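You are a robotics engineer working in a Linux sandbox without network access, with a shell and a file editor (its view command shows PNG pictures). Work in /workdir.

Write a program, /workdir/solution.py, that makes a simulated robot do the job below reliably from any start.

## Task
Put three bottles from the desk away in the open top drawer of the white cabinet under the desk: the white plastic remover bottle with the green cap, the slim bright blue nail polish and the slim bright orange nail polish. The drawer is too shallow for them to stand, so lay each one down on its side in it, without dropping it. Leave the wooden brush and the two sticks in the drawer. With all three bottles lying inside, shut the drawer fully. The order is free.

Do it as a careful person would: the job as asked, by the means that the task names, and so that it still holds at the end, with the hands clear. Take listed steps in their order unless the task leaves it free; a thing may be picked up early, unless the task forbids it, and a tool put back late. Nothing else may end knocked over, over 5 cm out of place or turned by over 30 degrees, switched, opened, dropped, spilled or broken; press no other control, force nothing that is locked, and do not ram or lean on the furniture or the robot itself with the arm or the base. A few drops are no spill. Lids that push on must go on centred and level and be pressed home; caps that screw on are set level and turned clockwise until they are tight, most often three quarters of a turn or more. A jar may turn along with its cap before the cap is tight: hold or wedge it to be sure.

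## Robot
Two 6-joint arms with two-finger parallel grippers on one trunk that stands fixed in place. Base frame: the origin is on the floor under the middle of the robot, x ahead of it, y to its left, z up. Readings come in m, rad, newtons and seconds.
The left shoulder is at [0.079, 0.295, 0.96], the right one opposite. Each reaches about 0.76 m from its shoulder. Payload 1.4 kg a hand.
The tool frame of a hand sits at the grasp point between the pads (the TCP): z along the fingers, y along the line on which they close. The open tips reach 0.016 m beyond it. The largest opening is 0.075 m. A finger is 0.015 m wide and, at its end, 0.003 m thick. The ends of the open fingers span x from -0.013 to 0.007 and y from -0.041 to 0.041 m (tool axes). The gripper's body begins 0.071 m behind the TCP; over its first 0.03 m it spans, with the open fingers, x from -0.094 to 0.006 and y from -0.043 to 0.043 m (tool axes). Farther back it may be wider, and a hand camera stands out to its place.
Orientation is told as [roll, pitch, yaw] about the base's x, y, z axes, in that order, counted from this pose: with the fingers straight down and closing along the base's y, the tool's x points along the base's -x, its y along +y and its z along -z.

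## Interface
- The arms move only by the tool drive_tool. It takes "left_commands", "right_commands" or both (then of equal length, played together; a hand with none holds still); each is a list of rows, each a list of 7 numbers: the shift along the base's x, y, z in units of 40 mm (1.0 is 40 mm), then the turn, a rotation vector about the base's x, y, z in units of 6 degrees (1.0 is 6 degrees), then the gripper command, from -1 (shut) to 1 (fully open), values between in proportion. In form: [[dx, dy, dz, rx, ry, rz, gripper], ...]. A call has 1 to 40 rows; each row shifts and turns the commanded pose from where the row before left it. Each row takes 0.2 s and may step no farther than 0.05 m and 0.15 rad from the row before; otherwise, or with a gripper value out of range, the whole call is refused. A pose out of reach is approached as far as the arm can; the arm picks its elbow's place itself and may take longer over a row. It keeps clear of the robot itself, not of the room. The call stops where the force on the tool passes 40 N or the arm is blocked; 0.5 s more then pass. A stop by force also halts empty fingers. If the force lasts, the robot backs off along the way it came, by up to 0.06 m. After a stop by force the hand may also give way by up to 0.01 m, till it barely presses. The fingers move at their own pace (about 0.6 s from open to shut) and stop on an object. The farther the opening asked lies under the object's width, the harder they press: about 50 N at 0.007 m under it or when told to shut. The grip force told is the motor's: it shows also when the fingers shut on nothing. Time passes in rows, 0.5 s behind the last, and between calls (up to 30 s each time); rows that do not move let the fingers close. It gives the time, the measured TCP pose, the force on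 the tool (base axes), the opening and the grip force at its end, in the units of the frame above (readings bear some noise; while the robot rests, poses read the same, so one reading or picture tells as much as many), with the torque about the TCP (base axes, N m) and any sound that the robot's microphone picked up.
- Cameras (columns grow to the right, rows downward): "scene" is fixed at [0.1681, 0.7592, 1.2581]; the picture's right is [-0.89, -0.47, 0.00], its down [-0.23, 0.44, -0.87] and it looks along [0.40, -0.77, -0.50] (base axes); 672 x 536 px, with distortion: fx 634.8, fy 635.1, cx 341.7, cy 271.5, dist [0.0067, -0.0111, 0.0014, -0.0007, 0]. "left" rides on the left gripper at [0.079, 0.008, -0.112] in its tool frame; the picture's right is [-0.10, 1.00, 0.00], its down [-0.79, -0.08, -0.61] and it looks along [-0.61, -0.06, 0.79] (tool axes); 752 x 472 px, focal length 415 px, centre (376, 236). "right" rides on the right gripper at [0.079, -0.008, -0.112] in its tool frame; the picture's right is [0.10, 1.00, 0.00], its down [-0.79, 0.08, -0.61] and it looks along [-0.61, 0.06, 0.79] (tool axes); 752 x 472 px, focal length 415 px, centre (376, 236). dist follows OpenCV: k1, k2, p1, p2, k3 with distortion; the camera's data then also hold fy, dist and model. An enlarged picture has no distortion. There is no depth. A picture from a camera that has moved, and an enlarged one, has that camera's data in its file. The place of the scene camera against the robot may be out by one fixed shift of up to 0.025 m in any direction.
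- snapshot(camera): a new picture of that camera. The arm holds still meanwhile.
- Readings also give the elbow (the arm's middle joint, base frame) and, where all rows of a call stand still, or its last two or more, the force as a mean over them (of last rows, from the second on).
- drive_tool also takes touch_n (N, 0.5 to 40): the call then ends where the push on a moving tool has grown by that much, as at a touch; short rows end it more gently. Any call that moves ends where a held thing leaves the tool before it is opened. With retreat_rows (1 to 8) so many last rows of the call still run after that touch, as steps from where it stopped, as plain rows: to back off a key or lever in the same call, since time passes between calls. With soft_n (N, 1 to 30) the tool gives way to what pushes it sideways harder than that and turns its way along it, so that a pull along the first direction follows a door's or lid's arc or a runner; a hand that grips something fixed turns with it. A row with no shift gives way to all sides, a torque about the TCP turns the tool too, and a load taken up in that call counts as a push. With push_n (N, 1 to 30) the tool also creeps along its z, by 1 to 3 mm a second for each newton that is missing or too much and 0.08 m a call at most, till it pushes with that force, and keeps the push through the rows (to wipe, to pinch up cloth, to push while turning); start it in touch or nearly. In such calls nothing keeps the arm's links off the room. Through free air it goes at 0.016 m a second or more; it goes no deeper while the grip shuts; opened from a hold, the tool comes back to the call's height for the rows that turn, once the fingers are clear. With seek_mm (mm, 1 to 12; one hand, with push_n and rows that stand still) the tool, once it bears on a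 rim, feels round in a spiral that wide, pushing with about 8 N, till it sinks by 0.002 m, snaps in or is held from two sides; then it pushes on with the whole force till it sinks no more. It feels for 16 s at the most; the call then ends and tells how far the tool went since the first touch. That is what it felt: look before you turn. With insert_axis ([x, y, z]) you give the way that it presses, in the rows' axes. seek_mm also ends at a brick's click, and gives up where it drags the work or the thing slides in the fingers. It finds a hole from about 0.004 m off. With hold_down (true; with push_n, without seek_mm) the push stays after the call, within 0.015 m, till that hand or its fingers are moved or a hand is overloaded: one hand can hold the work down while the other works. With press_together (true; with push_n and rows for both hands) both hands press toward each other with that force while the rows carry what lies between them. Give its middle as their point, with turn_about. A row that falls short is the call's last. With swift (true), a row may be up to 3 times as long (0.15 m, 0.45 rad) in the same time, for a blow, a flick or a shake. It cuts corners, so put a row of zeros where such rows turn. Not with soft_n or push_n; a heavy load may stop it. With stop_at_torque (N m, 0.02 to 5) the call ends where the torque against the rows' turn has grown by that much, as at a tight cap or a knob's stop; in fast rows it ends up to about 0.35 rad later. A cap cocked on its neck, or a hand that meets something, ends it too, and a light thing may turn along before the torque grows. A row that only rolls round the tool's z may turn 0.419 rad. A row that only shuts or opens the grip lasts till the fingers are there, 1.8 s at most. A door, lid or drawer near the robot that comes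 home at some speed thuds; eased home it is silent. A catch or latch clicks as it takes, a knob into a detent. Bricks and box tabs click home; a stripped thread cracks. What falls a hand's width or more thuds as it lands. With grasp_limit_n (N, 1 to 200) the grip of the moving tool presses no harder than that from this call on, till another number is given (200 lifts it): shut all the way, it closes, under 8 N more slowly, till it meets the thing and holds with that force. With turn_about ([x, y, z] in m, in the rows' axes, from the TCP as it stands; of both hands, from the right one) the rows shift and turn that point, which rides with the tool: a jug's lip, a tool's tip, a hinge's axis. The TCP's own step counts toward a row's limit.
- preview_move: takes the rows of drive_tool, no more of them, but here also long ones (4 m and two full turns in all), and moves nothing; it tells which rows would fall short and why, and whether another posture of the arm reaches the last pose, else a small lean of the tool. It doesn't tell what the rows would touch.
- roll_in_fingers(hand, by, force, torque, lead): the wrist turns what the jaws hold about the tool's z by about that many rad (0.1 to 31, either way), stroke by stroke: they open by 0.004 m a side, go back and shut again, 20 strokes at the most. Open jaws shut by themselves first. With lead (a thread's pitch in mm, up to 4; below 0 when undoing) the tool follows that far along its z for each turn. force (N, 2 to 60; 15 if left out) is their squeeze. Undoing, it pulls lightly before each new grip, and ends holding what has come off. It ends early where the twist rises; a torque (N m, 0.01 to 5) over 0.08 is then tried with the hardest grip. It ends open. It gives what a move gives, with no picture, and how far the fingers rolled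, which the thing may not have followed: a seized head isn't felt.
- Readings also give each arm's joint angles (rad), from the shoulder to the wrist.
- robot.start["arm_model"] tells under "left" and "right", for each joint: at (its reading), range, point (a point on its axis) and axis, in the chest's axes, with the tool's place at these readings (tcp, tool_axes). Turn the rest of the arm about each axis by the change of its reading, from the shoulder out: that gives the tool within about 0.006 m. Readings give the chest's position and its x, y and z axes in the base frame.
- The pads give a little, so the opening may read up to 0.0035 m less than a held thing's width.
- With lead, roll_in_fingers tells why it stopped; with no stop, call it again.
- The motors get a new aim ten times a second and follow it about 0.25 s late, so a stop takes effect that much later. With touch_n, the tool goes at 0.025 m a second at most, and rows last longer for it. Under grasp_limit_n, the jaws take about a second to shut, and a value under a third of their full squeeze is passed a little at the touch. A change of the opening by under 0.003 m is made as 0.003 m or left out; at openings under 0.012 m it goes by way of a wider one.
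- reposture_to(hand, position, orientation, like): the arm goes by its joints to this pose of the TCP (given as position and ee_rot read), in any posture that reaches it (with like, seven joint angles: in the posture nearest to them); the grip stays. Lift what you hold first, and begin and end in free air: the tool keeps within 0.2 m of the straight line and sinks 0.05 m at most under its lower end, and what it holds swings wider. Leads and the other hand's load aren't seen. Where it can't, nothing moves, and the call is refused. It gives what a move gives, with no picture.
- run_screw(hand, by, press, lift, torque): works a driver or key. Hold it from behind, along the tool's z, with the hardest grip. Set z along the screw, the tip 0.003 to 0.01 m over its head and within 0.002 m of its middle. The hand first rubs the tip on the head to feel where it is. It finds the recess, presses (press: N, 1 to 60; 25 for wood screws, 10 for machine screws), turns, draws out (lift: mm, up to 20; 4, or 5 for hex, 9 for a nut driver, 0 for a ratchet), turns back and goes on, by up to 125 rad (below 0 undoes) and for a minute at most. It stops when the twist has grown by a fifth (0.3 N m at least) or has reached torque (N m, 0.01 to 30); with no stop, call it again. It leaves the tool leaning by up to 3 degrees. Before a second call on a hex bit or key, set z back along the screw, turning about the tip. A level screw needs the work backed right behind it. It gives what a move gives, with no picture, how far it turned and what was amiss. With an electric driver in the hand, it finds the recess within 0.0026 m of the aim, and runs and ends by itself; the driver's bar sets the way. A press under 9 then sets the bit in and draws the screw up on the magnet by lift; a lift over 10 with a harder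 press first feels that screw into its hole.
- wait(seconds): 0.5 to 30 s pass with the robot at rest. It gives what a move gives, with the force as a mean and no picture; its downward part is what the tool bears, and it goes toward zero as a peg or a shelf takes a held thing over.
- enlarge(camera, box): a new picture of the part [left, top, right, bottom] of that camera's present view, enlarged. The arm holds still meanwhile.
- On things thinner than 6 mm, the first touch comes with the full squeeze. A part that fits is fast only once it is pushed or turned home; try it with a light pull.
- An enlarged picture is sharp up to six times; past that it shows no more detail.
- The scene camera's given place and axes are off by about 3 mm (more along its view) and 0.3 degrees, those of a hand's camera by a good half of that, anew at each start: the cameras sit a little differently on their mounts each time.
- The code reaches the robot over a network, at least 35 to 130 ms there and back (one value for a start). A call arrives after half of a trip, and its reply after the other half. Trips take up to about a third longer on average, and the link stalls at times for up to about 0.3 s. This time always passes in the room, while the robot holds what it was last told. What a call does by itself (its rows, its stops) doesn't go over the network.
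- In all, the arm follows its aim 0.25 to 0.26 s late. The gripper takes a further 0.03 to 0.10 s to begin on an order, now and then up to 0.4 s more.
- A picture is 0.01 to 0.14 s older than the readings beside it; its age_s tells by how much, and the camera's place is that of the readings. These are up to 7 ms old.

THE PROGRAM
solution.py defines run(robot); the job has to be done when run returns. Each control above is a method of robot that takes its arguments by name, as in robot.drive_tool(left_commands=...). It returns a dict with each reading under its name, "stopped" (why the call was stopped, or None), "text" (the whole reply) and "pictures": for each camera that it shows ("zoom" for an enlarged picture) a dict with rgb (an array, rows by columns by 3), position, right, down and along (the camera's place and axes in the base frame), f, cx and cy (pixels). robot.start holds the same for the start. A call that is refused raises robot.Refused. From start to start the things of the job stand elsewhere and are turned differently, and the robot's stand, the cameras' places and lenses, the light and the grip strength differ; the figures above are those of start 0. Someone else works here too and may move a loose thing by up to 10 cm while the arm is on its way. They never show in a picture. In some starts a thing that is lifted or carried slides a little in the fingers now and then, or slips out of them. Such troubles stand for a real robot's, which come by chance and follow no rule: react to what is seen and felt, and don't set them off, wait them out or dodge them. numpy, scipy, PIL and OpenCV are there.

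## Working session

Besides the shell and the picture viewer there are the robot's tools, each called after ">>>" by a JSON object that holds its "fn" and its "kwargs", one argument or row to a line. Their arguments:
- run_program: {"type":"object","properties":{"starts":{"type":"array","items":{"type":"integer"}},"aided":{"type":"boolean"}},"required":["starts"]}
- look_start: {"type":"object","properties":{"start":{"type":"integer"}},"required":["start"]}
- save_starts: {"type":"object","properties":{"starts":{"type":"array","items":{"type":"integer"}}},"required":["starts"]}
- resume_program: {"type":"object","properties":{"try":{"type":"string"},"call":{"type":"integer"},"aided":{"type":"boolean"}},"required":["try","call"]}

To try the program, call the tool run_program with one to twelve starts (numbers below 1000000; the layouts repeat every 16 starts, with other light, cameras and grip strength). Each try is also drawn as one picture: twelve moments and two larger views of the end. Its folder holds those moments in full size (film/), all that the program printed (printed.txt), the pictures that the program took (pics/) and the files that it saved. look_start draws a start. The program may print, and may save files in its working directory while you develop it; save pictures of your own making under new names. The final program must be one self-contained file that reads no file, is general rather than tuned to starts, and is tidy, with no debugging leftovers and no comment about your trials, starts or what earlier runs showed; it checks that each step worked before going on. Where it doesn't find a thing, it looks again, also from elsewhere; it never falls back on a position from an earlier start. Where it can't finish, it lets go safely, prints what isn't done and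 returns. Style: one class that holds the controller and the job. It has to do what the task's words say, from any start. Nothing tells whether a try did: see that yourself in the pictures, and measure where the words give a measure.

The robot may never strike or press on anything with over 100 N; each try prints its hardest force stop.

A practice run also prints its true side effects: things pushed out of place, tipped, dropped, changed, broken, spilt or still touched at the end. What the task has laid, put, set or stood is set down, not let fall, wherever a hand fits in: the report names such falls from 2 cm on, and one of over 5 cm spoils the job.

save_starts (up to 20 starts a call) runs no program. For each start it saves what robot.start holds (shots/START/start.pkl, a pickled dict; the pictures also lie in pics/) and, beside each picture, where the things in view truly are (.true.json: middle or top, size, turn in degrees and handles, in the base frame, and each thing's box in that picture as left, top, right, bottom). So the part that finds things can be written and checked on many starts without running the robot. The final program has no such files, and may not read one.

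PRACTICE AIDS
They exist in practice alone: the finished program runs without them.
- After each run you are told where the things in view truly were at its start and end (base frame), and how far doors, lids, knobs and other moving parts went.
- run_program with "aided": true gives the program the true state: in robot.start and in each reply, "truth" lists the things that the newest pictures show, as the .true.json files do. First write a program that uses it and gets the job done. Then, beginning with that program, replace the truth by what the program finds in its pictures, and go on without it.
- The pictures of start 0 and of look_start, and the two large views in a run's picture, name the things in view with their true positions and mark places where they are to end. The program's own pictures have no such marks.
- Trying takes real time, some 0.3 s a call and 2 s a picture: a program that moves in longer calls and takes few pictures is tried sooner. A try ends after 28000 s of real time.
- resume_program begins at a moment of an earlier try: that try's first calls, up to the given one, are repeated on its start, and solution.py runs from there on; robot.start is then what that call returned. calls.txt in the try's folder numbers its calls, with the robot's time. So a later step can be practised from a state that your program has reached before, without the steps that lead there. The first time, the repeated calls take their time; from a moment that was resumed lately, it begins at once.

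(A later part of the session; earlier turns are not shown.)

```bash
cd /workdir && ls -R src tools && cat src/a_head.py
```

```text
src:
a_head.py
c_model.py
e_plan.py

tools:
base.py
build.sh
calib.py
common.py
errfit.py
errs.py
fit.py
grid.py
kin.py
mont.py
offline.py
"""Lay three bottles down in the open drawer under the desk and shut the drawer.

All planning is done in the frame of the furniture: the origin lies on the floor under the
middle of the cabinet's front, x runs the way the drawer shuts, y to the left, z up.
A wire model of the furniture is fitted to the pictures. That tells where the robot stands
and by how much each joint is off its reading. Bottles are found by colour and outline.
"""
from types import SimpleNamespace

import cv2
import numpy as np
from scipy.spatial.transform import Rotation

# The arms. Joints: heading, shoulder, elbow, wrist pitch, wrist swing, wrist roll.
SIDE = {"left": 1, "right": -1}
LINKS = (((0, 0, 0), 2), ((0.02, 0, 0), 1), ((0, 0, 0.264), 1),
         ((-0.06, 0, 0.245), 1), ((0, 0, 0.074), 0), ((0, 0, 0), 2))
WRIST_TO_TCP = np.array([0.044, 0, 0.1663])
JOINT_LOW = np.array([-1.9, -1.2, 0.36, -1.42, -1.42, -1.94])
JOINT_HIGH = np.array([1.9, 1.94, 2.92, 1.42, 1.42, 1.94])
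TOOL_DOWN = np.diag([-1.0, 1.0, -1.0])
WIDE_OPEN = 0.075
FINGER_OUTLINE = ((0.007, -0.066), (0.006, 0.016), (-0.006, 0.016), (-0.0275, -0.008),
                  (-0.053, -0.031), (-0.075, -0.043), (-0.095, -0.048), (-0.095, -0.06))
FINGERTIP = np.array([0, 0, 0.016])

# The furniture.
DESK_TOP, DESK_UNDER, DESK_EDGE, DESK_END = 0.74, 0.714, -0.05, -0.32
APRON_FRONT, APRON_UNDER = -0.005, 0.642
BOARD_UNDER, BOARD_TOP = 0.581, 0.603
PANEL_UNDER, PANEL_TOP, PANEL_HALF, PANEL_THICK = 0.46, 0.576, 0.209, 0.018
FLOOR, RIM, INNER_HALF, OUTER_HALF, INNER_FRONT = 0.49, 0.55, 0.1655, 0.1785, 0.03
HANDLE_OUT, HANDLE_HEIGHT, HANDLE_HALF, HANDLE_RADIUS = 0.038, 0.516, 0.084, 0.006

# The bottles. Outlines are (height, radius); holds are heights that may be gripped.
POLISH = dict(body=((0.005, 0.0112), (0.008, 0.0123), (0.043, 0.0123), (0.047, 0.0105)),
              cap=((0.048, 0.0098), (0.077, 0.0087), (0.079, 0.007)),
              radius=0.0128, length=0.079, holds=(0.03,), depths=(0.003,), middle=0.028,
              opening=0.062, force=18)
REMOVER = dict(body=((0.0, 0.021), (0.004, 0.024), (0.098, 0.024), (0.115, 0.0125)),
               cap=((0.118, 0.014), (0.135, 0.014), (0.136, 0.013)),
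               radius=0.024, length=0.136, holds=(0.06, 0.07, 0.08, 0.09),
               depths=(-0.002, 0.006), middle=0.06, opening=WIDE_OPEN, force=25)
BOTTLES = {"orange nail polish": dict(POLISH, colour="orange"),
           "blue nail polish": dict(POLISH, colour="blue"),
           "remover bottle": dict(REMOVER, colour="green")}

X, Y, Z = np.eye(3)


def unit(v):
    return v / (np.linalg.norm(v, axis=-1, keepdims=True) + 1e-12)


def turn(vector):
    """Rotation matrices for any number of rotation vectors."""
    vector = np.asarray(vector, float)
    return Rotation.from_rotvec(vector.reshape(-1, 3)).as_matrix().reshape(vector.shape + (3,))


def about(axis, angle):
    return turn(np.asarray(angle)[..., None] * axis)


def rotated(axes, v):
    return (axes @ np.asarray(v, float)[..., None])[..., 0]


def transposed(axes):
    return np.swapaxes(axes, -1, -2)


def tool_axes(heading, pitch, roll=0.0):
    """Axes of a tool raised by pitch from straight down toward the heading."""
    return about(Z, heading) @ about(-Y, pitch) @ TOOL_DOWN @ about(Z, roll)


def axes_along(direction):
    """Any right-handed axes whose z is the given direction."""
    x = unit(np.cross(direction, np.eye(3)[np.argmin(np.abs(direction))]))
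    return np.stack([x, np.cross(direction, x), direction], axis=1)


def chain(hand, q):
    """Place and axes of every joint, and last of the tool, in the robot's base frame."""
    place = np.broadcast_to([0.06, 0.3 * SIDE[hand], 0.96], q.shape[:-1] + (3,))
    axes, frames = np.eye(3), []
    for i, (offset, axis) in enumerate(LINKS):
        place = place + rotated(axes, offset)
        axes = axes @ about(np.eye(3)[axis], q[..., i])
        frames.append((place, axes))
    return frames + [(place + rotated(axes, WRIST_TO_TCP), axes)]


def solve_joints(hand, place, axes):
    """Elbow-up joint angles for a tool pose; the arm is straight where it is out of reach."""
    wrist = place - rotated(axes, WRIST_TO_TCP) - [0.06, 0.3 * SIDE[hand], 0.96]
    heading = np.arctan2(wrist[..., 1], wrist[..., 0])
    m = about(Z, -heading) @ axes
    swing = -np.arcsin(np.clip(m[..., 1, 2], -1, 1))
    roll = np.arctan2(m[..., 1, 0], m[..., 1, 1])
    pitch = np.arctan2(m[..., 0, 2], m[..., 2, 2]) % (2 * np.pi)
    out = np.hypot(wrist[..., 0], wrist[..., 1]) - 0.02 - 0.074 * np.sin(pitch)
    up = wrist[..., 2] - 0.074 * np.cos(pitch)
    upper, fore, crook = 0.264, np.hypot(0.06, 0.245), np.arctan2(0.06, 0.245)
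    cosine = (out ** 2 + up ** 2 - upper ** 2 - fore ** 2) / (2 * upper * fore)
    bend = np.arccos(np.clip(cosine, -1, 1))
    shoulder = np.arctan2(out, up) - np.arctan2(fore * np.sin(bend), upper + fore * np.cos(bend))
    elbow = np.where(cosine > 1, 0.0, bend + crook)
    return np.stack([heading, shoulder, elbow, pitch - shoulder - elbow, swing, roll], axis=-1)


def joint_room(q):
    return np.minimum(q - JOINT_LOW, JOINT_HIGH - q).min(axis=-1)


def spaced(corners, step):
    """Points along a polyline, at most step apart."""
    corners = np.asarray(corners, float)
    runs = [np.linspace(a, b, int(np.linalg.norm(b - a) / step) + 1, endpoint=False)
            for a, b in zip(corners[:-1], corners[1:])]
    return np.vstack(runs + [corners[-1:]])


def hand_balls(hand, opening):
    """Balls (x, y, z, radius) in the tool frame that stand for the gripper and its camera."""
    x, z = spaced(FINGER_OUTLINE, 0.012).T
    thick = np.interp(z, [-0.05, -0.012, 0.016], [0.022, 0.008, 0.003])
    balls = [np.c_[x, side * (opening / 2 + out), z, 0 * x]
             for side in (1, -1) for out in (0 * thick, thick)]
    balls += [[(x, y, -0.078, 0.012) for x in (-0.087, -0.063, -0.039, -0.015)
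               for y in (-0.032, 0, 0.032)],
              [(-0.044, 0, z, 0.031) for z in (-0.1, -0.125, -0.15, -0.175, -0.195)],
              [(-0.082, 0, -0.098, 0.018)],
              [(x, 0.004 * SIDE[hand], -0.121, 0.01) for x in np.arange(-0.005, 0.08, 0.013)],
              [(0.0863, 0.008 * SIDE[hand] + y, -0.1215, 0.015) for y in (-0.01, 0.01)]]
    return np.vstack(balls)


def rings(outline, count):
    """Points round a body of revolution that stands on the origin."""
    angle = np.linspace(0, 2 * np.pi, count, endpoint=False)
    return np.vstack([np.c_[r * np.cos(angle), r * np.sin(angle), np.full(count, h)]
                      for h, r in outline])


def bottle_balls(bottle, foot, axis):
    """Balls that stand for a bottle with its foot and axis as given."""
    r, (neck, cap_radius) = bottle.radius, bottle.cap[0]
    inner = [(0, 0, h, r) for h in np.linspace(r, bottle.body[-2][0] - r / 3, 6)]
    inner += [(0, 0, h, cap_radius) for h in np.linspace(neck, bottle.length - cap_radius, 3)]
    rims = rings([(0, r), (bottle.length, cap_radius)], 8)
    balls = np.vstack([inner, np.c_[rims, np.zeros(len(rims))]])
    return np.c_[foot + balls[:, :3] @ axes_along(axis).T, balls[:, 3]]


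def block(low, high):
    low, high = np.array(low, float), np.array(high, float)
    return SimpleNamespace(centre=(low + high) / 2, half=np.abs(high - low) / 2, axes=np.eye(3),
                           round=False)


def rod(a, b, radius):
    a, b = np.array(a, float), np.array(b, float)
    return SimpleNamespace(centre=(a + b) / 2, axes=axes_along(unit(b - a)), round=True,
                           half=np.array([radius, radius, np.linalg.norm(b - a) / 2]))


def bottle_solids(bottle):
    neck, cap_radius = bottle.cap[0]
    foot, neck, top = (bottle.foot + h * bottle.axis for h in (0, neck, bottle.length))
    return [rod(foot, neck, bottle.radius), rod(neck, top, cap_radius)]


def gap(balls, solids):
    """Least distance of each set of balls from the solids; below zero where they overlap."""
    least = np.full(balls.shape[:-2], 1.0)
    for solid in solids:
        p = np.abs((balls[..., :3] - solid.centre) @ solid.axes)
        x, y, z = p[..., 0], p[..., 1], p[..., 2] - solid.half[2]
        if solid.round:
            x = np.hypot(x, y) - solid.half[0]
            outside, deepest = np.maximum(x, 0) ** 2, np.maximum(x, z)
        else:
            x, y = x - solid.half[0], y - solid.half[1]
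            outside = np.maximum(x, 0) ** 2 + np.maximum(y, 0) ** 2
            deepest = np.maximum(np.maximum(x, y), z)
        distance = np.sqrt(outside + np.maximum(z, 0) ** 2) + np.minimum(deepest, 0)
        least = np.minimum(least, (distance - balls[..., 3]).min(axis=-1))
    return least


def fixed_solids():
    """The desk and the cabinet."""
    solids = [block((DESK_EDGE, DESK_END, DESK_UNDER), (0.65, 1.5, DESK_TOP)),
              block((APRON_FRONT, DESK_END + 0.03, APRON_UNDER), (0.02, 1.5, DESK_UNDER)),
              block((-0.02, DESK_END + 0.03, 0), (0.03, DESK_END + 0.08, DESK_UNDER)),
              block((0, -PANEL_HALF, BOARD_UNDER), (0.5, PANEL_HALF, BOARD_TOP)),
              block((0, -PANEL_HALF, 0), (0.5, PANEL_HALF, PANEL_UNDER - 0.003))]
    return solids + [block((PANEL_THICK, s * (PANEL_HALF - 0.018), 0), (0.5, s * PANEL_HALF, 0.6))
                     for s in (1, -1)]


def drawer_solids(out, floor=FLOOR, face=0.0):
    """The drawer, drawn out by that much; its floor and its face may be set back."""
    front, back, under = PANEL_THICK - out, 0.5 - out, floor - 0.01
    bar = np.array([-out - HANDLE_OUT, 0, HANDLE_HEIGHT])
    return [block((face - out, -PANEL_HALF, PANEL_UNDER), (front, PANEL_HALF, PANEL_TOP)),
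            block((front, -OUTER_HALF, under), (INNER_FRONT - out, OUTER_HALF, RIM)),
            block((front, -OUTER_HALF, under), (back, -INNER_HALF, RIM)),
            block((front, INNER_HALF, under), (back, OUTER_HALF, RIM)),
            block((front, -OUTER_HALF, under), (back, OUTER_HALF, floor)),
            rod(bar - HANDLE_HALF * Y, bar + HANDLE_HALF * Y, HANDLE_RADIUS)]


def shortfall(value, wanted):
    """A cost that grows as a margin falls under what is wanted."""
    return np.maximum(0, 1 - value / wanted) ** 2
```

```bash
cd /workdir && cat src/c_model.py src/e_plan.py
```

```text
class Unfinished(Exception):
    """The job cannot go on; the message tells why."""


class BottleJob:
    def __init__(self, robot):
        self.robot = robot
        self.reading = robot.start
        self.random = np.random.default_rng(0)
        self.state = np.zeros(22)
        self.spread = None
        self.scene_shift = None
        self.aim = {hand: self.read_pose(hand) for hand in SIDE}
        self.opening = {hand: WIDE_OPEN for hand in SIDE}
        self.grip = None
        self.contents = []
        self.bottles = [SimpleNamespace(name=name, foot=None, axis=None, **kind)
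                        for name, kind in BOTTLES.items()]

    # Where the arms truly are. The state holds the furniture's place and heading in the base
    # frame, how far the drawer is out, and for each arm six joint offsets and a tool shift.

    @property
    def out(self):
        return self.state[3]

    @staticmethod
    def arm_part(hand):
        return slice(4, 13) if hand == "left" else slice(13, 22)

    def read_pose(self, hand):
        axes = Rotation.from_euler("xyz", self.reading[hand + "_ee_rot"]).as_matrix() @ TOOL_DOWN
        return np.array(self.reading[hand + "_position"], float), axes

    def joints(self, hand):
        q = solve_joints(hand, *self.read_pose(hand))
        if q[2] < JOINT_LOW[2] + 0.2:
            q[1:4] = np.array(self.reading[hand + "_joint angles"])[[1, 3, 4]]
        return q

    def from_base(self, place, axes, state=None):
        state = self.state if state is None else state
        back = about(Z, -state[2])
        return rotated(back, place - [state[0], state[1], 0]), back @ axes

    def frames(self, hand, q, state=None):
        state = self.state if state is None else state
        error = state[self.arm_part(hand)]
        *links, (place, axes) = chain(hand, q + error[:6])
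        links.append((place + rotated(axes, error[6:]), axes))
        return [self.from_base(*link, state) for link in links]

    def tool(self, hand, q=None):
        return self.frames(hand, self.joints(hand) if q is None else q)[-1]

    def joints_for(self, hand, place, axes):
        """What the joints have to read for the tool to be truly at this pose."""
        error, forth = self.state[self.arm_part(hand)], about(Z, self.state[2])
        place = rotated(forth, place - rotated(axes, error[6:])) + [*self.state[:2], 0]
        q = solve_joints(hand, place, forth @ axes)
        q[..., 2] = np.where(q[..., 2] > 0, q[..., 2], -1)
        return q - error[:6]

    def heading_to(self, hand, place):
        way = place - self.frames(hand, np.zeros(6))[0][0]
        return np.arctan2(way[..., 1], way[..., 0])

    # What is in the way.

    def arm_balls(self, hand, q, opening, load=None):
        frames = self.frames(hand, q)
        on_tool = hand_balls(hand, opening)
        parts = ((frames[6], on_tool if load is None else np.vstack([on_tool, load])),
                 (frames[3], [(0, 0, 0, 0.043), (-0.064, 0, 0.074, 0.04), (-0.05, 0, 0.04, 0.03)]),
                 (frames[2], [(-0.06, 0, z, 0.036) for z in (0.05, 0.09, 0.13, 0.17, 0.21)]))
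        balls = []
        for (place, axes), local in parts:
            local = np.asarray(local, float)
            points = place[..., None, :] + local[:, :3] @ transposed(axes)
            radii = np.broadcast_to(local[:, 3:], points.shape[:-1] + (1,))
            balls.append(np.concatenate([points, radii], axis=-1))
        return np.concatenate(balls, axis=-2)

    def robot_solids(self, hand, other_joints=None):
        """The trunk and the other arm."""
        solids = [block((-0.1, -0.38, 0.72), (0.11, 0.38, 0.87)),
                  block((-0.08, -0.08, 0), (0.08, 0.08, 0.8))]
        for solid in solids:
            solid.centre, solid.axes = self.from_base(solid.centre, solid.axes)
        other = "right" if hand == "left" else "left"
        frames = self.frames(other, self.joints(other) if other_joints is None else other_joints)
        (shoulder, _), (elbow, _), (wrist, _), (place, axes) = frames[1:4] + frames[6:]
        gripper = block((-0.14, -0.06, -0.28), (0.1, 0.06, 0.016))
        gripper.centre, gripper.axes = place + axes @ gripper.centre, axes
        return solids + [rod(shoulder, elbow, 0.06), rod(elbow, wrist, 0.07), gripper]

    def room_solids(self, hand, without=None, floor=FLOOR):
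        """All that a hand must not touch. The space beside and deep over the desk is kept free."""
        solids = fixed_solids() + drawer_solids(self.out, floor) + self.robot_solids(hand)
        solids += [block((-1, -1, 0), (1, DESK_END - 0.27, 1.2)),
                   block((0.28, -1, 0), (1, 1.5, 1.3))] + self.contents
        for bottle in self.bottles:
            if bottle is not without and bottle.foot is not None:
                solids += bottle_solids(bottle)
        return solids

    def line(self, hand, place, axes, shift, count=5):
        """Joint angles along a straight shift from each pose; the steps are the last axis but one."""
        share = np.linspace(0, 1, count)[:, None]
        places = place[..., None, :] + share * np.asarray(shift)[..., None, :]
        return self.joints_for(hand, places, axes[..., None, :, :])

    # Planning.

    def grasps(self, hand, bottle):
        """Clear ways to take hold of a bottle by its body, each with its cost."""
        standing = bottle.axis[2] > 0.7
        slants = np.arange(45, 96, 5) if standing else np.r_[70:111:10, 250:291:10]
        spins = np.arange(-70, 71, 10) if standing else np.arange(-45, 46, 7.5)
        holds = bottle.holds if standing else bottle.middle + np.array([-0.15, 0, 0.15]) * bottle.middle
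        openings = [bottle.opening, 2 * bottle.radius + 0.02]
        slant, spin, hold, depth = (a.ravel() for a in np.meshgrid(
            np.radians(slants), np.radians(spins), holds, bottle.depths))
        heading = self.heading_to(hand, bottle.foot)
        inward = about(Z, heading) @ X if standing else -Z
        inward = unit(inward - bottle.axis * (inward @ bottle.axis))
        inward = rotated(about(bottle.axis, spin), inward)
        sine, cosine = np.sin(slant)[:, None], np.cos(slant)[:, None]
        z = np.abs(sine) * inward - cosine * bottle.axis
        x = -np.sign(sine) * cosine * inward - sine * bottle.axis
        axes = np.stack([x, np.cross(z, x), z], axis=-1)
        place = bottle.foot + hold[:, None] * bottle.axis - depth[:, None] * inward
        back = -0.075 * z if standing else 0.03 * Z - 0.05 * z
        way_in = self.line(hand, place, axes, back)
        lift = self.line(hand, place, axes, 0.025 * Z - 0.01 * z, 2)
        room = np.minimum(joint_room(way_in).min(axis=-1), joint_room(lift).min(axis=-1))
        support = (bottle.foot + bottle.middle * bottle.axis)[2] - bottle.radius
        solids = self.room_solids(hand, without=bottle, floor=FLOOR - 0.016)
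        if not standing and support > RIM:
            solids[0].centre[2] -= 0.016
        found = []
        reachable = np.flatnonzero(room > 0)
        for opening in openings:
            clear = gap(self.arm_balls(hand, way_in[reachable], opening), solids).min(axis=-1)
            for i, margin in zip(reachable, clear):
                if margin > 0.004:
                    cost = (8 * shortfall(margin, 0.022) + shortfall(room[i], 0.3)
                            + 0.4 * spin[i] ** 2 + 12 * abs(hold[i] - bottle.middle)
                            + 40 * (depth[i] - bottle.depths[0]) + 25 * (openings[0] - opening))
                    found.append(SimpleNamespace(
                        hand=hand, bottle=bottle, place=place[i], axes=axes[i], back=back[i],
                        opening=opening, cost=cost, margin=margin,
                        kind=(round(slant[i], 2), round(hold[i], 3), depth[i]),
                        foot=(bottle.foot - place[i]) @ axes[i], axis=bottle.axis @ axes[i]))
        return sorted(found, key=lambda grasp: grasp.cost)

    def judge_beds(self, grasp, choices, solids, reserved):
        """Cost of laying the held bottle down at each (x, y, heading, tilt, lean)."""
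        bottle, hand = grasp.bottle, grasp.hand
        x, y, heading, tilt, lean = choices.T
        down = unit(Z - grasp.axis * grasp.axis[2])
        held = np.stack([grasp.axis, np.cross(-down, grasp.axis), -down])
        axes = about(Z, heading) @ about(-Y, tilt) @ about(X, lean) @ held
        axis = rotated(axes, grasp.axis)
        load = bottle_balls(bottle, grasp.foot, grasp.axis)
        opening = 2 * bottle.radius + 0.012
        gripper = hand_balls(hand, opening)
        tips = gripper[:, 2] > -0.012
        under = [(part[:, 3] - axes[:, 2] @ part[:, :3].T).max(axis=1)
                 for part in (load, gripper[tips], gripper[~tips])]
        place = np.c_[x, y, 0 * x] - rotated(axes, grasp.foot + grasp.axis * bottle.length / 2)
        place[:, 2] = FLOOR + np.maximum(under[0], under[1])
        foot = place + rotated(axes, grasp.foot)
        fall = foot[:, 2] + bottle.middle * axis[:, 2] - FLOOR - bottle.radius
        heel = place[:, 2] - under[2] - FLOOR
        rise = 0.075 * Z - 0.025 * axes[:, :, 2] * [2, 2, 1]
        way_out = self.line(hand, place, axes, rise, 4)
        pressed = self.joints_for(hand, place - 0.012 * Z, axes)
        room = np.minimum(joint_room(way_out).min(axis=-1), joint_room(pressed))
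        cost = (shortfall(room, 0.3) + 90 * fall + 2 * tilt ** 2 + 2 * lean ** 2
                + 3 * shortfall(heel, 0.015))
        cost[(room < 0) | (heel < 0.004) | (fall > 0.016)] = np.inf
        margin = np.zeros(len(cost))
        live = np.flatnonzero(np.isfinite(cost))
        lying = np.concatenate([place[live, None] + load[:, :3] @ transposed(axes[live]),
                                np.broadcast_to(load[:, 3:], (len(live), len(load), 1))], axis=-1)
        margin[live] = gap(lying, solids + reserved)
        for steps in (slice(0, 1), slice(1, None)):
            live = live[margin[live] > 0.002]
            balls = self.arm_balls(hand, way_out[live, steps], opening, load)
            margin[live] = np.minimum(margin[live], gap(balls, solids).min(axis=-1))
        cost = np.where(margin > 0.002, cost + 10 * shortfall(margin, 0.022), np.inf)
        return SimpleNamespace(cost=cost, margin=margin, fall=fall, place=place, axes=axes,
                               rise=rise, foot=foot, axis=axis)

    def bed_for(self, grasp, reserved=(), start=None, rounds=4):
        """The best place and pose in the drawer for a bottle that is held like this."""
        solids = self.room_solids(grasp.hand, without=grasp.bottle, floor=FLOOR - 0.04)
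        side = INNER_HALF - grasp.bottle.radius
        low = np.array([INNER_FRONT - self.out + grasp.bottle.radius, -side, -7, 0, -0.5])
        high = np.array([-0.03, side, 7, 0.35, 0.5])
        choices = self.random.uniform(low, high, (5000, 5))
        if start is not None:
            choices[:300] = start + self.random.normal(size=(300, 5)) * [0.004, 0.004, 0.05, 0.05, 0.05]
        for scale in np.geomspace(1, 0.15, rounds):
            choices = np.clip(choices, low, high)
            cost = self.judge_beds(grasp, choices, solids, list(reserved)).cost
            best = choices[np.argsort(cost)[:min(12, np.isfinite(cost).sum())]]
            if not len(best):
                return None
            noise = self.random.normal(size=(30, len(best), 5)) * [0.015, 0.02, 0.2, 0.1, 0.12]
            choices = np.vstack([best, (best + scale * noise).reshape(-1, 5)])
        judged = self.judge_beds(grasp, best[:1], solids, list(reserved))
        return SimpleNamespace(choice=best[0], **{k: v[0] for k, v in vars(judged).items()})

    def plan_for(self, bottle, hands=tuple(SIDE), reserved=()):
        """The cheapest pair of a grasp and a bed for this bottle, or None."""
        best = None
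        for hand in hands:
            kinds = {}
            for grasp in self.grasps(hand, bottle):
                kinds.setdefault(grasp.kind[0], grasp)
            bed = None
            for grasp in sorted(kinds.values(), key=lambda g: g.cost + abs(np.cos(g.kind[0])))[:5]:
                if best is not None and grasp.cost > best.cost:
                    continue
                bed = self.bed_for(grasp, reserved, start=bed and bed.choice)
                if bed is not None and (best is None or grasp.cost + bed.cost < best.cost):
                    best = SimpleNamespace(grasp=grasp, bed=bed, cost=grasp.cost + bed.cost)
        return best
```

```bash
cd /workdir && cat tools/fit.py tools/common.py tools/offline.py tools/build.sh tools/base.py
```

```text
import numpy as np,cv2
from scipy.spatial.transform import Rotation as Rot
def view(p):
    im=p['rgb'];f=p['f'];cx,cy=p['cx']-.5,p['cy']-.5
    if p.get('dist') is not None:
        K=np.array([[f,0,cx],[0,p['fy'],cy],[0,0,1]]);K2=K.copy();K2[1,1]=f
        im=cv2.undistort(im,K,np.array(p['dist'],float),None,K2)
    R=Rot.from_matrix(np.stack([p['right'],p['down'],p['along']],1)).as_matrix()
    s=cv2.GaussianBlur(im.astype(np.float32),(0,0),1.0);L=np.log(s+20)
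    F=np.dstack([L.mean(2),(L[...,0]-L[...,2]),(L[...,1]-(L[...,0]+L[...,2])/2)])
    return dict(im=im,f=f,c=np.array([cx,cy]),C=np.array(p['position'],float),R=R,F=F,gx=cv2.Sobel(F,-1,1,0)/8,gy=cv2.Sobel(F,-1,0,1)/8,mask=np.ones(im.shape[:2],bool))
def project(v,X,C=None,R=None):
    C=v['C'] if C is None else C;R=v['R'] if R is None else R
    Y=(X-C)@R;return v['c']+v['f']*Y[...,:2]/np.maximum(Y[...,2:],1e-3)
def sample(img,uv):
    sh=uv.shape[:-1];m=uv.reshape(sh[0],-1,2).astype(np.float32)
    return cv2.remap(img,m,None,cv2.INTER_LINEAR,borderMode=cv2.BORDER_REPLICATE).reshape(sh+img.shape[2:])
DIM=dict(pt=0.576,pb=0.460,pw=0.209,pd=0.018,wt=0.55,wi=0.1655,wo=0.1785,wf=0.030,fl=0.49,ue=0.25,dt=0.714,ua=0.295,za=0.642,uc=0.3,c0=0.581,c1=0.603,cw=0.209,ve=-0.32)
def model(D):
    g=type('o',(),D)
    boxes=np.array([[0,-g.pw,g.pb,g.pd,g.pw,g.pt],[g.pd,-g.wo,.48,g.wf,g.wo,g.wt],[g.pd,-g.wo,.48,.5,-g.wi,g.wt],[g.pd,g.wi,.48,.5,g.wo,g.wt],[g.pd,-g.wo,.48,.5,g.wo,g.fl],
      [g.ue,g.ve,g.dt,g.ue+.7,1.5,.74],[g.ua,g.ve+.03,g.za,g.ua+.02,1.5,g.dt],[g.uc,-g.cw,g.c0,.8,g.cw,g.c1],[g.uc+.02,-g.cw,0,.8,-g.cw+.018,g.c0],[g.uc+.02,g.cw-.018,0,.8,g.cw,g.c0],[g.ua,g.ve+.03,0,g.ua+.05,g.ve+.08,g.dt]])
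    E=[]
    def alongv(u,z,a,b):E.append([(u,a,z),(u,b,z)])
    alongv(0,g.pt,-g.pw,g.pw);alongv(g.pd,g.pt,-g.pw,g.pw);alongv(0,g.pb,-g.pw,g.pw)
    alongv(g.wf,g.wt,-g.wi,g.wi);alongv(g.wf,g.fl,-g.wi,g.wi)
    alongv(g.ue,.74,g.ve,.7);alongv(g.ue,g.dt,g.ve,.7);alongv(g.ua,g.za,-.2,.6);alongv(g.uc,g.c0,-g.cw,g.cw);alongv(g.uc,g.c1,-g.cw,g.cw)
    E.append([(g.ue,g.ve,.74),(g.ue+.4,g.ve,.74)])
    for s in(-1,1):
        E+=[[(0,s*g.pw,g.pt),(g.pd,s*g.pw,g.pt)],[(0,s*g.pw,g.pb),(0,s*g.pw,g.pt)],[(g.pd,s*g.pw,g.pb),(g.pd,s*g.pw,g.pt)]]
        E+=[[(g.wf,s*g.wi,g.wt),(.32,s*g.wi,g.wt)],[(g.pd,s*g.wo,g.wt),(.32,s*g.wo,g.wt)],[(g.wf,s*g.wi,g.fl),(.26,s*g.wi,g.fl)],[(g.uc,s*g.cw,g.c0),(g.uc,s*g.cw,g.c1)]]
    return boxes,np.array(E)
_,E0=model(DIM)
_len=np.linalg.norm(E0[:,1]-E0[:,0],axis=1);_n=np.maximum(4,(_len/0.01).astype(int))
EI=np.repeat(np.arange(len(E0)),_n);ET=np.concatenate([(np.arange(n)+.5)/n for n in _n])
def points(D):
    boxes,E=model(D);d=E[EI,1]-E[EI,0]
    return boxes,E[EI,0]+d*ET[:,None],d/np.linalg.norm(d,axis=1,keepdims=True)
def hidden(C,X,boxes):
    d=(X-C)[:,None,:];d=np.where(abs(d)<1e-9,1e-9,d)
    a=(boxes[None,:,:3]+7e-4-C)/d;b=(boxes[None,:,3:]-7e-4-C)/d
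    t0=np.minimum(a,b).max(2);t1=np.maximum(a,b).min(2)
    return ((t0<t1)&(t0<1)&(t1>0)).any(1)
def inview(v,uv,m=4):
    h,w=v['mask'].shape;ok=(uv[...,0]>m)&(uv[...,0]<w-1-m)&(uv[...,1]>m)&(uv[...,1]<h-1-m)
    return ok&v['mask'][np.clip(uv[...,1],0,h-1).astype(int),np.clip(uv[...,0],0,w-1).astype(int)]
def handmask(v,h):
    P=np.array([(272,172),(292,190),(294,425),(378,420),(378,362),(498,358),(474,160),(500,155),(660,290),(735,385),(690,480),(140,480),(62,392),(110,330)],float)
    if h=='right':P[:,0]=752-P[:,0]
    m=np.zeros(v['mask'].shape,np.uint8);cv2.fillPoly(m,[P.astype(np.int32)],1);v['mask']=cv2.dilate(m,np.ones((11,11),np.uint8))==0
def oriented(v,sig):
    out=[]
    for k in range(12):
        a=k*np.pi/12;n=np.linalg.norm(v['gx']*np.cos(a)+v['gy']*np.sin(a),axis=2);t=np.linalg.norm(-v['gx']*np.sin(a)+v['gy']*np.cos(a),axis=2)
        s=np.maximum(n-2*t-.003,0);s=(s/(s+.015)*v['mask']).astype(np.float32)
        out.append(cv2.GaussianBlur(s,(0,0),sig)-cv2.GaussianBlur(s,(0,0),sig*4))
    return np.array(out)
def normals(v,X,T,C,R):
    uv=project(v,X,C,R);t=project(v,X+1e-3*T,C,R)-uv;t/=np.linalg.norm(t,axis=-1,keepdims=True)+1e-12
    return uv,np.stack([-t[...,1],t[...,0]],-1)
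def score(v,S,uv,n):
    h,w=v['mask'].shape;k=np.round(np.arctan2(n[...,1],n[...,0])/np.pi*12).astype(int)%12
    return (S[k,np.clip(uv[...,1]+.5,0,h-1).astype(int),np.clip(uv[...,0]+.5,0,w-1).astype(int)]*inview(v,uv)).sum(-1)
def match(v,uv,n,W):
    s=np.arange(-W-1,W+1.01,.5);t=np.stack([n[:,1],-n[:,0]],1)
    P=uv[:,None,None]+s[None,:,None,None]*n[:,None,None]+np.arange(-3,3.1,1.5)[None,None,:,None]*t[:,None,None]
    g=(sample(v['gx'],P)*n[:,0,None,None,None]+sample(v['gy'],P)*n[:,1,None,None,None]).mean(2)
    g=np.linalg.norm(g,axis=-1);pk=np.zeros_like(g,bool);pk[:,1:-1]=(g[:,1:-1]>=g[:,:-2])&(g[:,1:-1]>g[:,2:])
    q=pk*g/(g+.02)*np.exp(-.5*(s/(.6*W))**2);j=np.clip(q.argmax(1),1,len(s)-2);i=np.arange(len(uv))
    a,b,c=g[i,j-1],g[i,j],g[i,j+1];off=s[j]+.25*np.clip((a-c)/np.minimum(a-2*b+c,-1e-9),-1,1)
    return uv+off[:,None]*n,np.clip((b-.004)/(b+.01),0,1)*pk[i,j]
def apply(v,d,piv):
    Q=Rot.from_rotvec(d[3:]).as_matrix();return piv+Q@(v['C']-piv)+d[:3],Q@v['R']
def refine(v,X,T,boxes,d,piv,sig,Ws=(8,5,3,2,2)):
    for W in Ws:
        C,R=apply(v,d,piv);uv,n=normals(v,X,T,C,R);ok=inview(v,uv)&~hidden(C,X,boxes)&((X-C)@R[:,2]>.05)
        if ok.sum()<10:return d,None
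        m,w=match(v,uv[ok],n[ok],W);Xo=X[ok];n=n[ok]
        for it in range(4):
            r=((project(v,Xo,*apply(v,d,piv))-m)*n).sum(1)
            J=np.stack([(((project(v,Xo,*apply(v,d+e*1e-5,piv))-m)*n).sum(1)-r)/1e-5 for e in np.eye(6)],1)
            ww=w/(1+(r/(W/4))**2)/4
            H=J.T@(J*ww[:,None])+np.diag(1/sig**2);d=d-np.linalg.solve(H,J.T@(ww*r)+d/sig**2)
    return d,dict(ok=ok,m=m,n=n,w=w,r=r,q=(w*np.exp(-r**2/2)).sum(),N=ok.sum(),cov=np.linalg.inv(H))
def search(v,X,T,boxes,piv,sig,hand=True):
    S=oriented(v,3 if hand else 2);vis=~hidden(v['C'],X,boxes)&((X-v['C'])@v['R'][:,2]>.05)
    if hand:
        g=np.radians(np.arange(-7,7.1,1));G=np.stack(np.meshgrid(g,g,g),-1).reshape(-1,3);G=G[np.linalg.norm(G,axis=1)<np.radians(8.5)];G=np.c_[0*G,G]
    else:
        g=np.arange(-.028,.0281,.004);G=np.stack(np.meshgrid(g,g,g),-1).reshape(-1,3);G=np.c_[G,0*G]
    Q=Rot.from_rotvec(G[:,3:]).as_matrix();C=piv+Q@(v['C']-piv)+G[:,:3];R=Q@v['R']
    sc=score(v,S,*normals(v,X[vis][None,::2],T[vis][None,::2],C[:,None],R))
    best=[]
    for k in range(6):
        j=sc.argmax();sc[np.linalg.norm((G-G[j])/np.r_[[.01]*3,[.035]*3],axis=1)<1]=-1e9
        d,o=refine(v,X,T,boxes,G[j],piv,sig)
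        if o:best.append((o['q']-.5*((d/sig)**2).sum(),d,o))
    return max(best,key=lambda b:b[0])[1:] if best else (np.zeros(6),None)
def overlay(v,X,d,piv,o):
    im=np.clip(255*(v['im'][:,:,::-1]/255.)**.7,0,255).astype(np.uint8).copy()
    if o:
        for p,r,w in zip(project(v,X[o['ok']],*apply(v,d,piv)),o['r'],o['w']):cv2.circle(im,(int(p[0]*16),int(p[1]*16)),20,(0,255,0) if abs(r)<1 and w>.1 else (0,0,255),-1,cv2.LINE_AA,4)
    return im
def todrawer(v,handle,axis):
    a=-np.array(axis,float);a/=np.linalg.norm(a);Q=np.array([a,[-a[1],a[0],0],[0,0,1]]);o=np.array([handle[0],handle[1],0])+0.038*a
    v['C']=Q@(v['C']-o);v['R']=Q@v['R'];return Q,o
import json,pickle,numpy as np,cv2
from scipy.spatial.transform import Rotation as Rot
def load(i):
    s=pickle.load(open(f'/workdir/shots/{i}/start.pkl','rb'))
    T={}
    for c in ('scene','left','right'):
        T[c]={t['name']:t for t in json.load(open(f'/workdir/shots/{i}/pics/000_{c}.true.json'))['things']}
    A={}
    for c in T:
        for n,t in T[c].items(): A.setdefault(n,t)
    return s,T,A
def proj(p,X):
    X=np.atleast_2d(X)-np.array(p['position'])
    x=X@np.array(p['right']);y=X@np.array(p['down']);z=X@np.array(p['along'])
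    x=x/z;y=y/z
    if 'dist' in p:
        k1,k2,p1,p2,k3=p['dist'];r2=x*x+y*y;g=1+k1*r2+k2*r2*r2+k3*r2**3
        x,y=x*g+2*p1*x*y+p2*(r2+2*x*x),y*g+p1*(r2+2*y*y)+2*p2*x*y
    return np.c_[p['cx']+p['f']*x,p['cy']+p.get('fy',p['f'])*y]
def pic(path):
    p=json.load(open(path.replace('.png','.json')));p['rgb']=cv2.imread(path)[:,:,::-1].copy()
    for k in('position','right','down','along'):p[k]=np.array(p[k])
    return p
def moved(p,d):
    R=Rot.from_rotvec(d[3:6]).as_matrix();q=dict(p);q['position']=np.array(p['position'])+d[:3]
    for k in('right','down','along'):q[k]=R@np.array(p[k])
    return q
import sys,time;sys.path.insert(0,'/workdir/tools');sys.path.insert(0,'/workdir')
from common import load
from job import *
import job
np.set_printoptions(precision=3,suppress=True,linewidth=200)
NAMES={'orange nail polish':'tangerine nail polish','blue nail polish':'cobalt nail polish','remover bottle':'polish remover bottle'}
def contents(out=0.3):
    b=block((-.018,-.045,0),(.018,.045,.034));b.centre=np.array([.133-out,.08,.507]);b.axes=about(Z,np.radians(10))
    S=[b]
    for u,a in((.128,6),(.163,12)):
        d=about(Z,np.radians(a))@Y*.055;c=np.array([u-out,-.07,.492]);S.append(rod(c-d,c+d,.004))
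    return S
def setup(i):
    s,T,A=load(i);J=BottleJob(SimpleNamespace(start=dict(s)));dr=A['top pedestal drawer'];a=-unit(np.array(dr['axis']))
    o=np.array(dr['handles'][0])+.338*a;J.state[:4]=o[0],o[1],np.arctan2(a[1],a[0]),.3
    for b in J.bottles:
        c=np.array(A[NAMES[b.name]]['centre']);c[2]=.74;b.foot=J.from_base(c,np.eye(3))[0];b.axis=Z
    J.contents=contents();return J
def put(J,h,q):
    p,R=chain(h,np.array(q,float))[-1];J.reading[h+'_position']=p;J.reading[h+'_ee_rot']=Rotation.from_matrix(R@TOOL_DOWN).as_euler('xyz')
    J.reading[h+'_joint angles']=[0,q[1],0,q[2],q[3],0,0]
def desc(p):
    if p is None:return 'NONE'
    g,b=p.grasp,p.bed
    return f"{g.hand[0]} cost {p.cost:.2f} slant {np.degrees(g.kind[0]):.0f} h {g.kind[1]} d {g.kind[2]} op {g.opening:.3f} gm {g.margin*1000:.0f} | bed {b.choice[:2]+[.3,0]} hd {(np.degrees(b.choice[2])+180)%360-180:.0f} tilt {np.degrees(b.choice[3]):.0f} lean {np.degrees(b.choice[4]):.0f} m {b.margin*1000:.0f} fall {b.fall*1000:.0f}"
if __name__=='__main__':
    for i in map(int,sys.argv[1:]):
        J=setup(i)
        for h in SIDE:put(J,h,[.3*SIDE[h],-.2,2,1.3,0,0])
        for b in J.bottles:
            t=time.time();p=J.plan_for(b);print(i,b.name[:4],desc(p),round(time.time()-t,1))
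            if p:b.foot=p.bed.foot.copy();b.foot[2]=FLOOR+b.radius;b.axis=unit(p.bed.axis*[1,1,0])
#!/bin/bash
# build.sh [dev]: assemble solution.py from src
cd /workdir; cat src/[a-y]_*.py > job.py
if [ "$1" = dev ]; then cat job.py ${2:-tools/dev.py} > solution.py; else cp job.py solution.py; fi
import numpy as np, time, pickle, os
from scipy.spatial.transform import Rotation as Rot
R0=np.diag([-1.,1,-1])
def ori(yaw,pitch,roll=0):
    return Rot.from_euler('ZY',[yaw,-pitch],degrees=True).as_matrix()@R0@Rot.from_euler('z',roll,degrees=True).as_matrix()
class B:
    def __init__(s,robot):
        s.robot=robot;s.r=robot.start
        s.cmd={h:s.pose(h) for h in('left','right')};s.grip={'left':1,'right':1};s.log=[]
    def pose(s,h): return np.array(s.r[h+'_position']), Rot.from_euler('xyz',s.r[h+'_ee_rot']).as_matrix()@R0
    def go(s,h,p=None,R=None,grip=None,step=0.03,turn=0.12,**kw):
        p0,Ra=s.cmd[h]
        p=p0 if p is None else np.array(p,float);R=Ra if R is None else R
        if grip is not None:s.grip[h]=grip
        w=Rot.from_matrix(R@Ra.T).as_rotvec()
        n=int(max(1,np.ceil(np.linalg.norm(p-p0)/step),np.ceil(np.linalg.norm(w)/turn)))
        row=list((p-p0)/n/0.04)+list(w/n/np.radians(6))+[s.grip[h]]
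        while n>0:
            s.r=s.robot.drive_tool(**{h+'_commands':[row]*min(n,40)},**kw);n-=40
        s.cmd[h]=(p,R)
        q,Q=s.pose(h)
        s.say(h,'t',s.r['clock'],'to',np.round(p,3),'err',np.round((q-p)*1000,1),'rot',np.round(np.degrees(Rot.from_matrix(Q@R.T).as_rotvec()),1),'F',s.r[h+'_ft_force'],'open',s.r[h+'_opening'],s.r[h+'_gripper_force'],'q',s.r[h+'_joint angles'],s.r['stopped'] or '',{k:v for k,v in s.r.items() if 'sound' in k or 'heard' in k})
        return s.r
    def snap(s,c,box=None):
        r=s.robot.snapshot(camera=c) if box is None else s.robot.enlarge(camera=c,box=box)
        p=r['pictures'][c if box is None else 'zoom']
        s.log.append(dict(cam=c,pic=p,read={k:v for k,v in s.r.items() if k not in('pictures','truth')},truth=r.get('truth')))
        return p
    def save(s): pickle.dump(s.log,open('log.pkl','wb'))
    def say(s,*a): print(*a,file=open('log.txt','a'))
```

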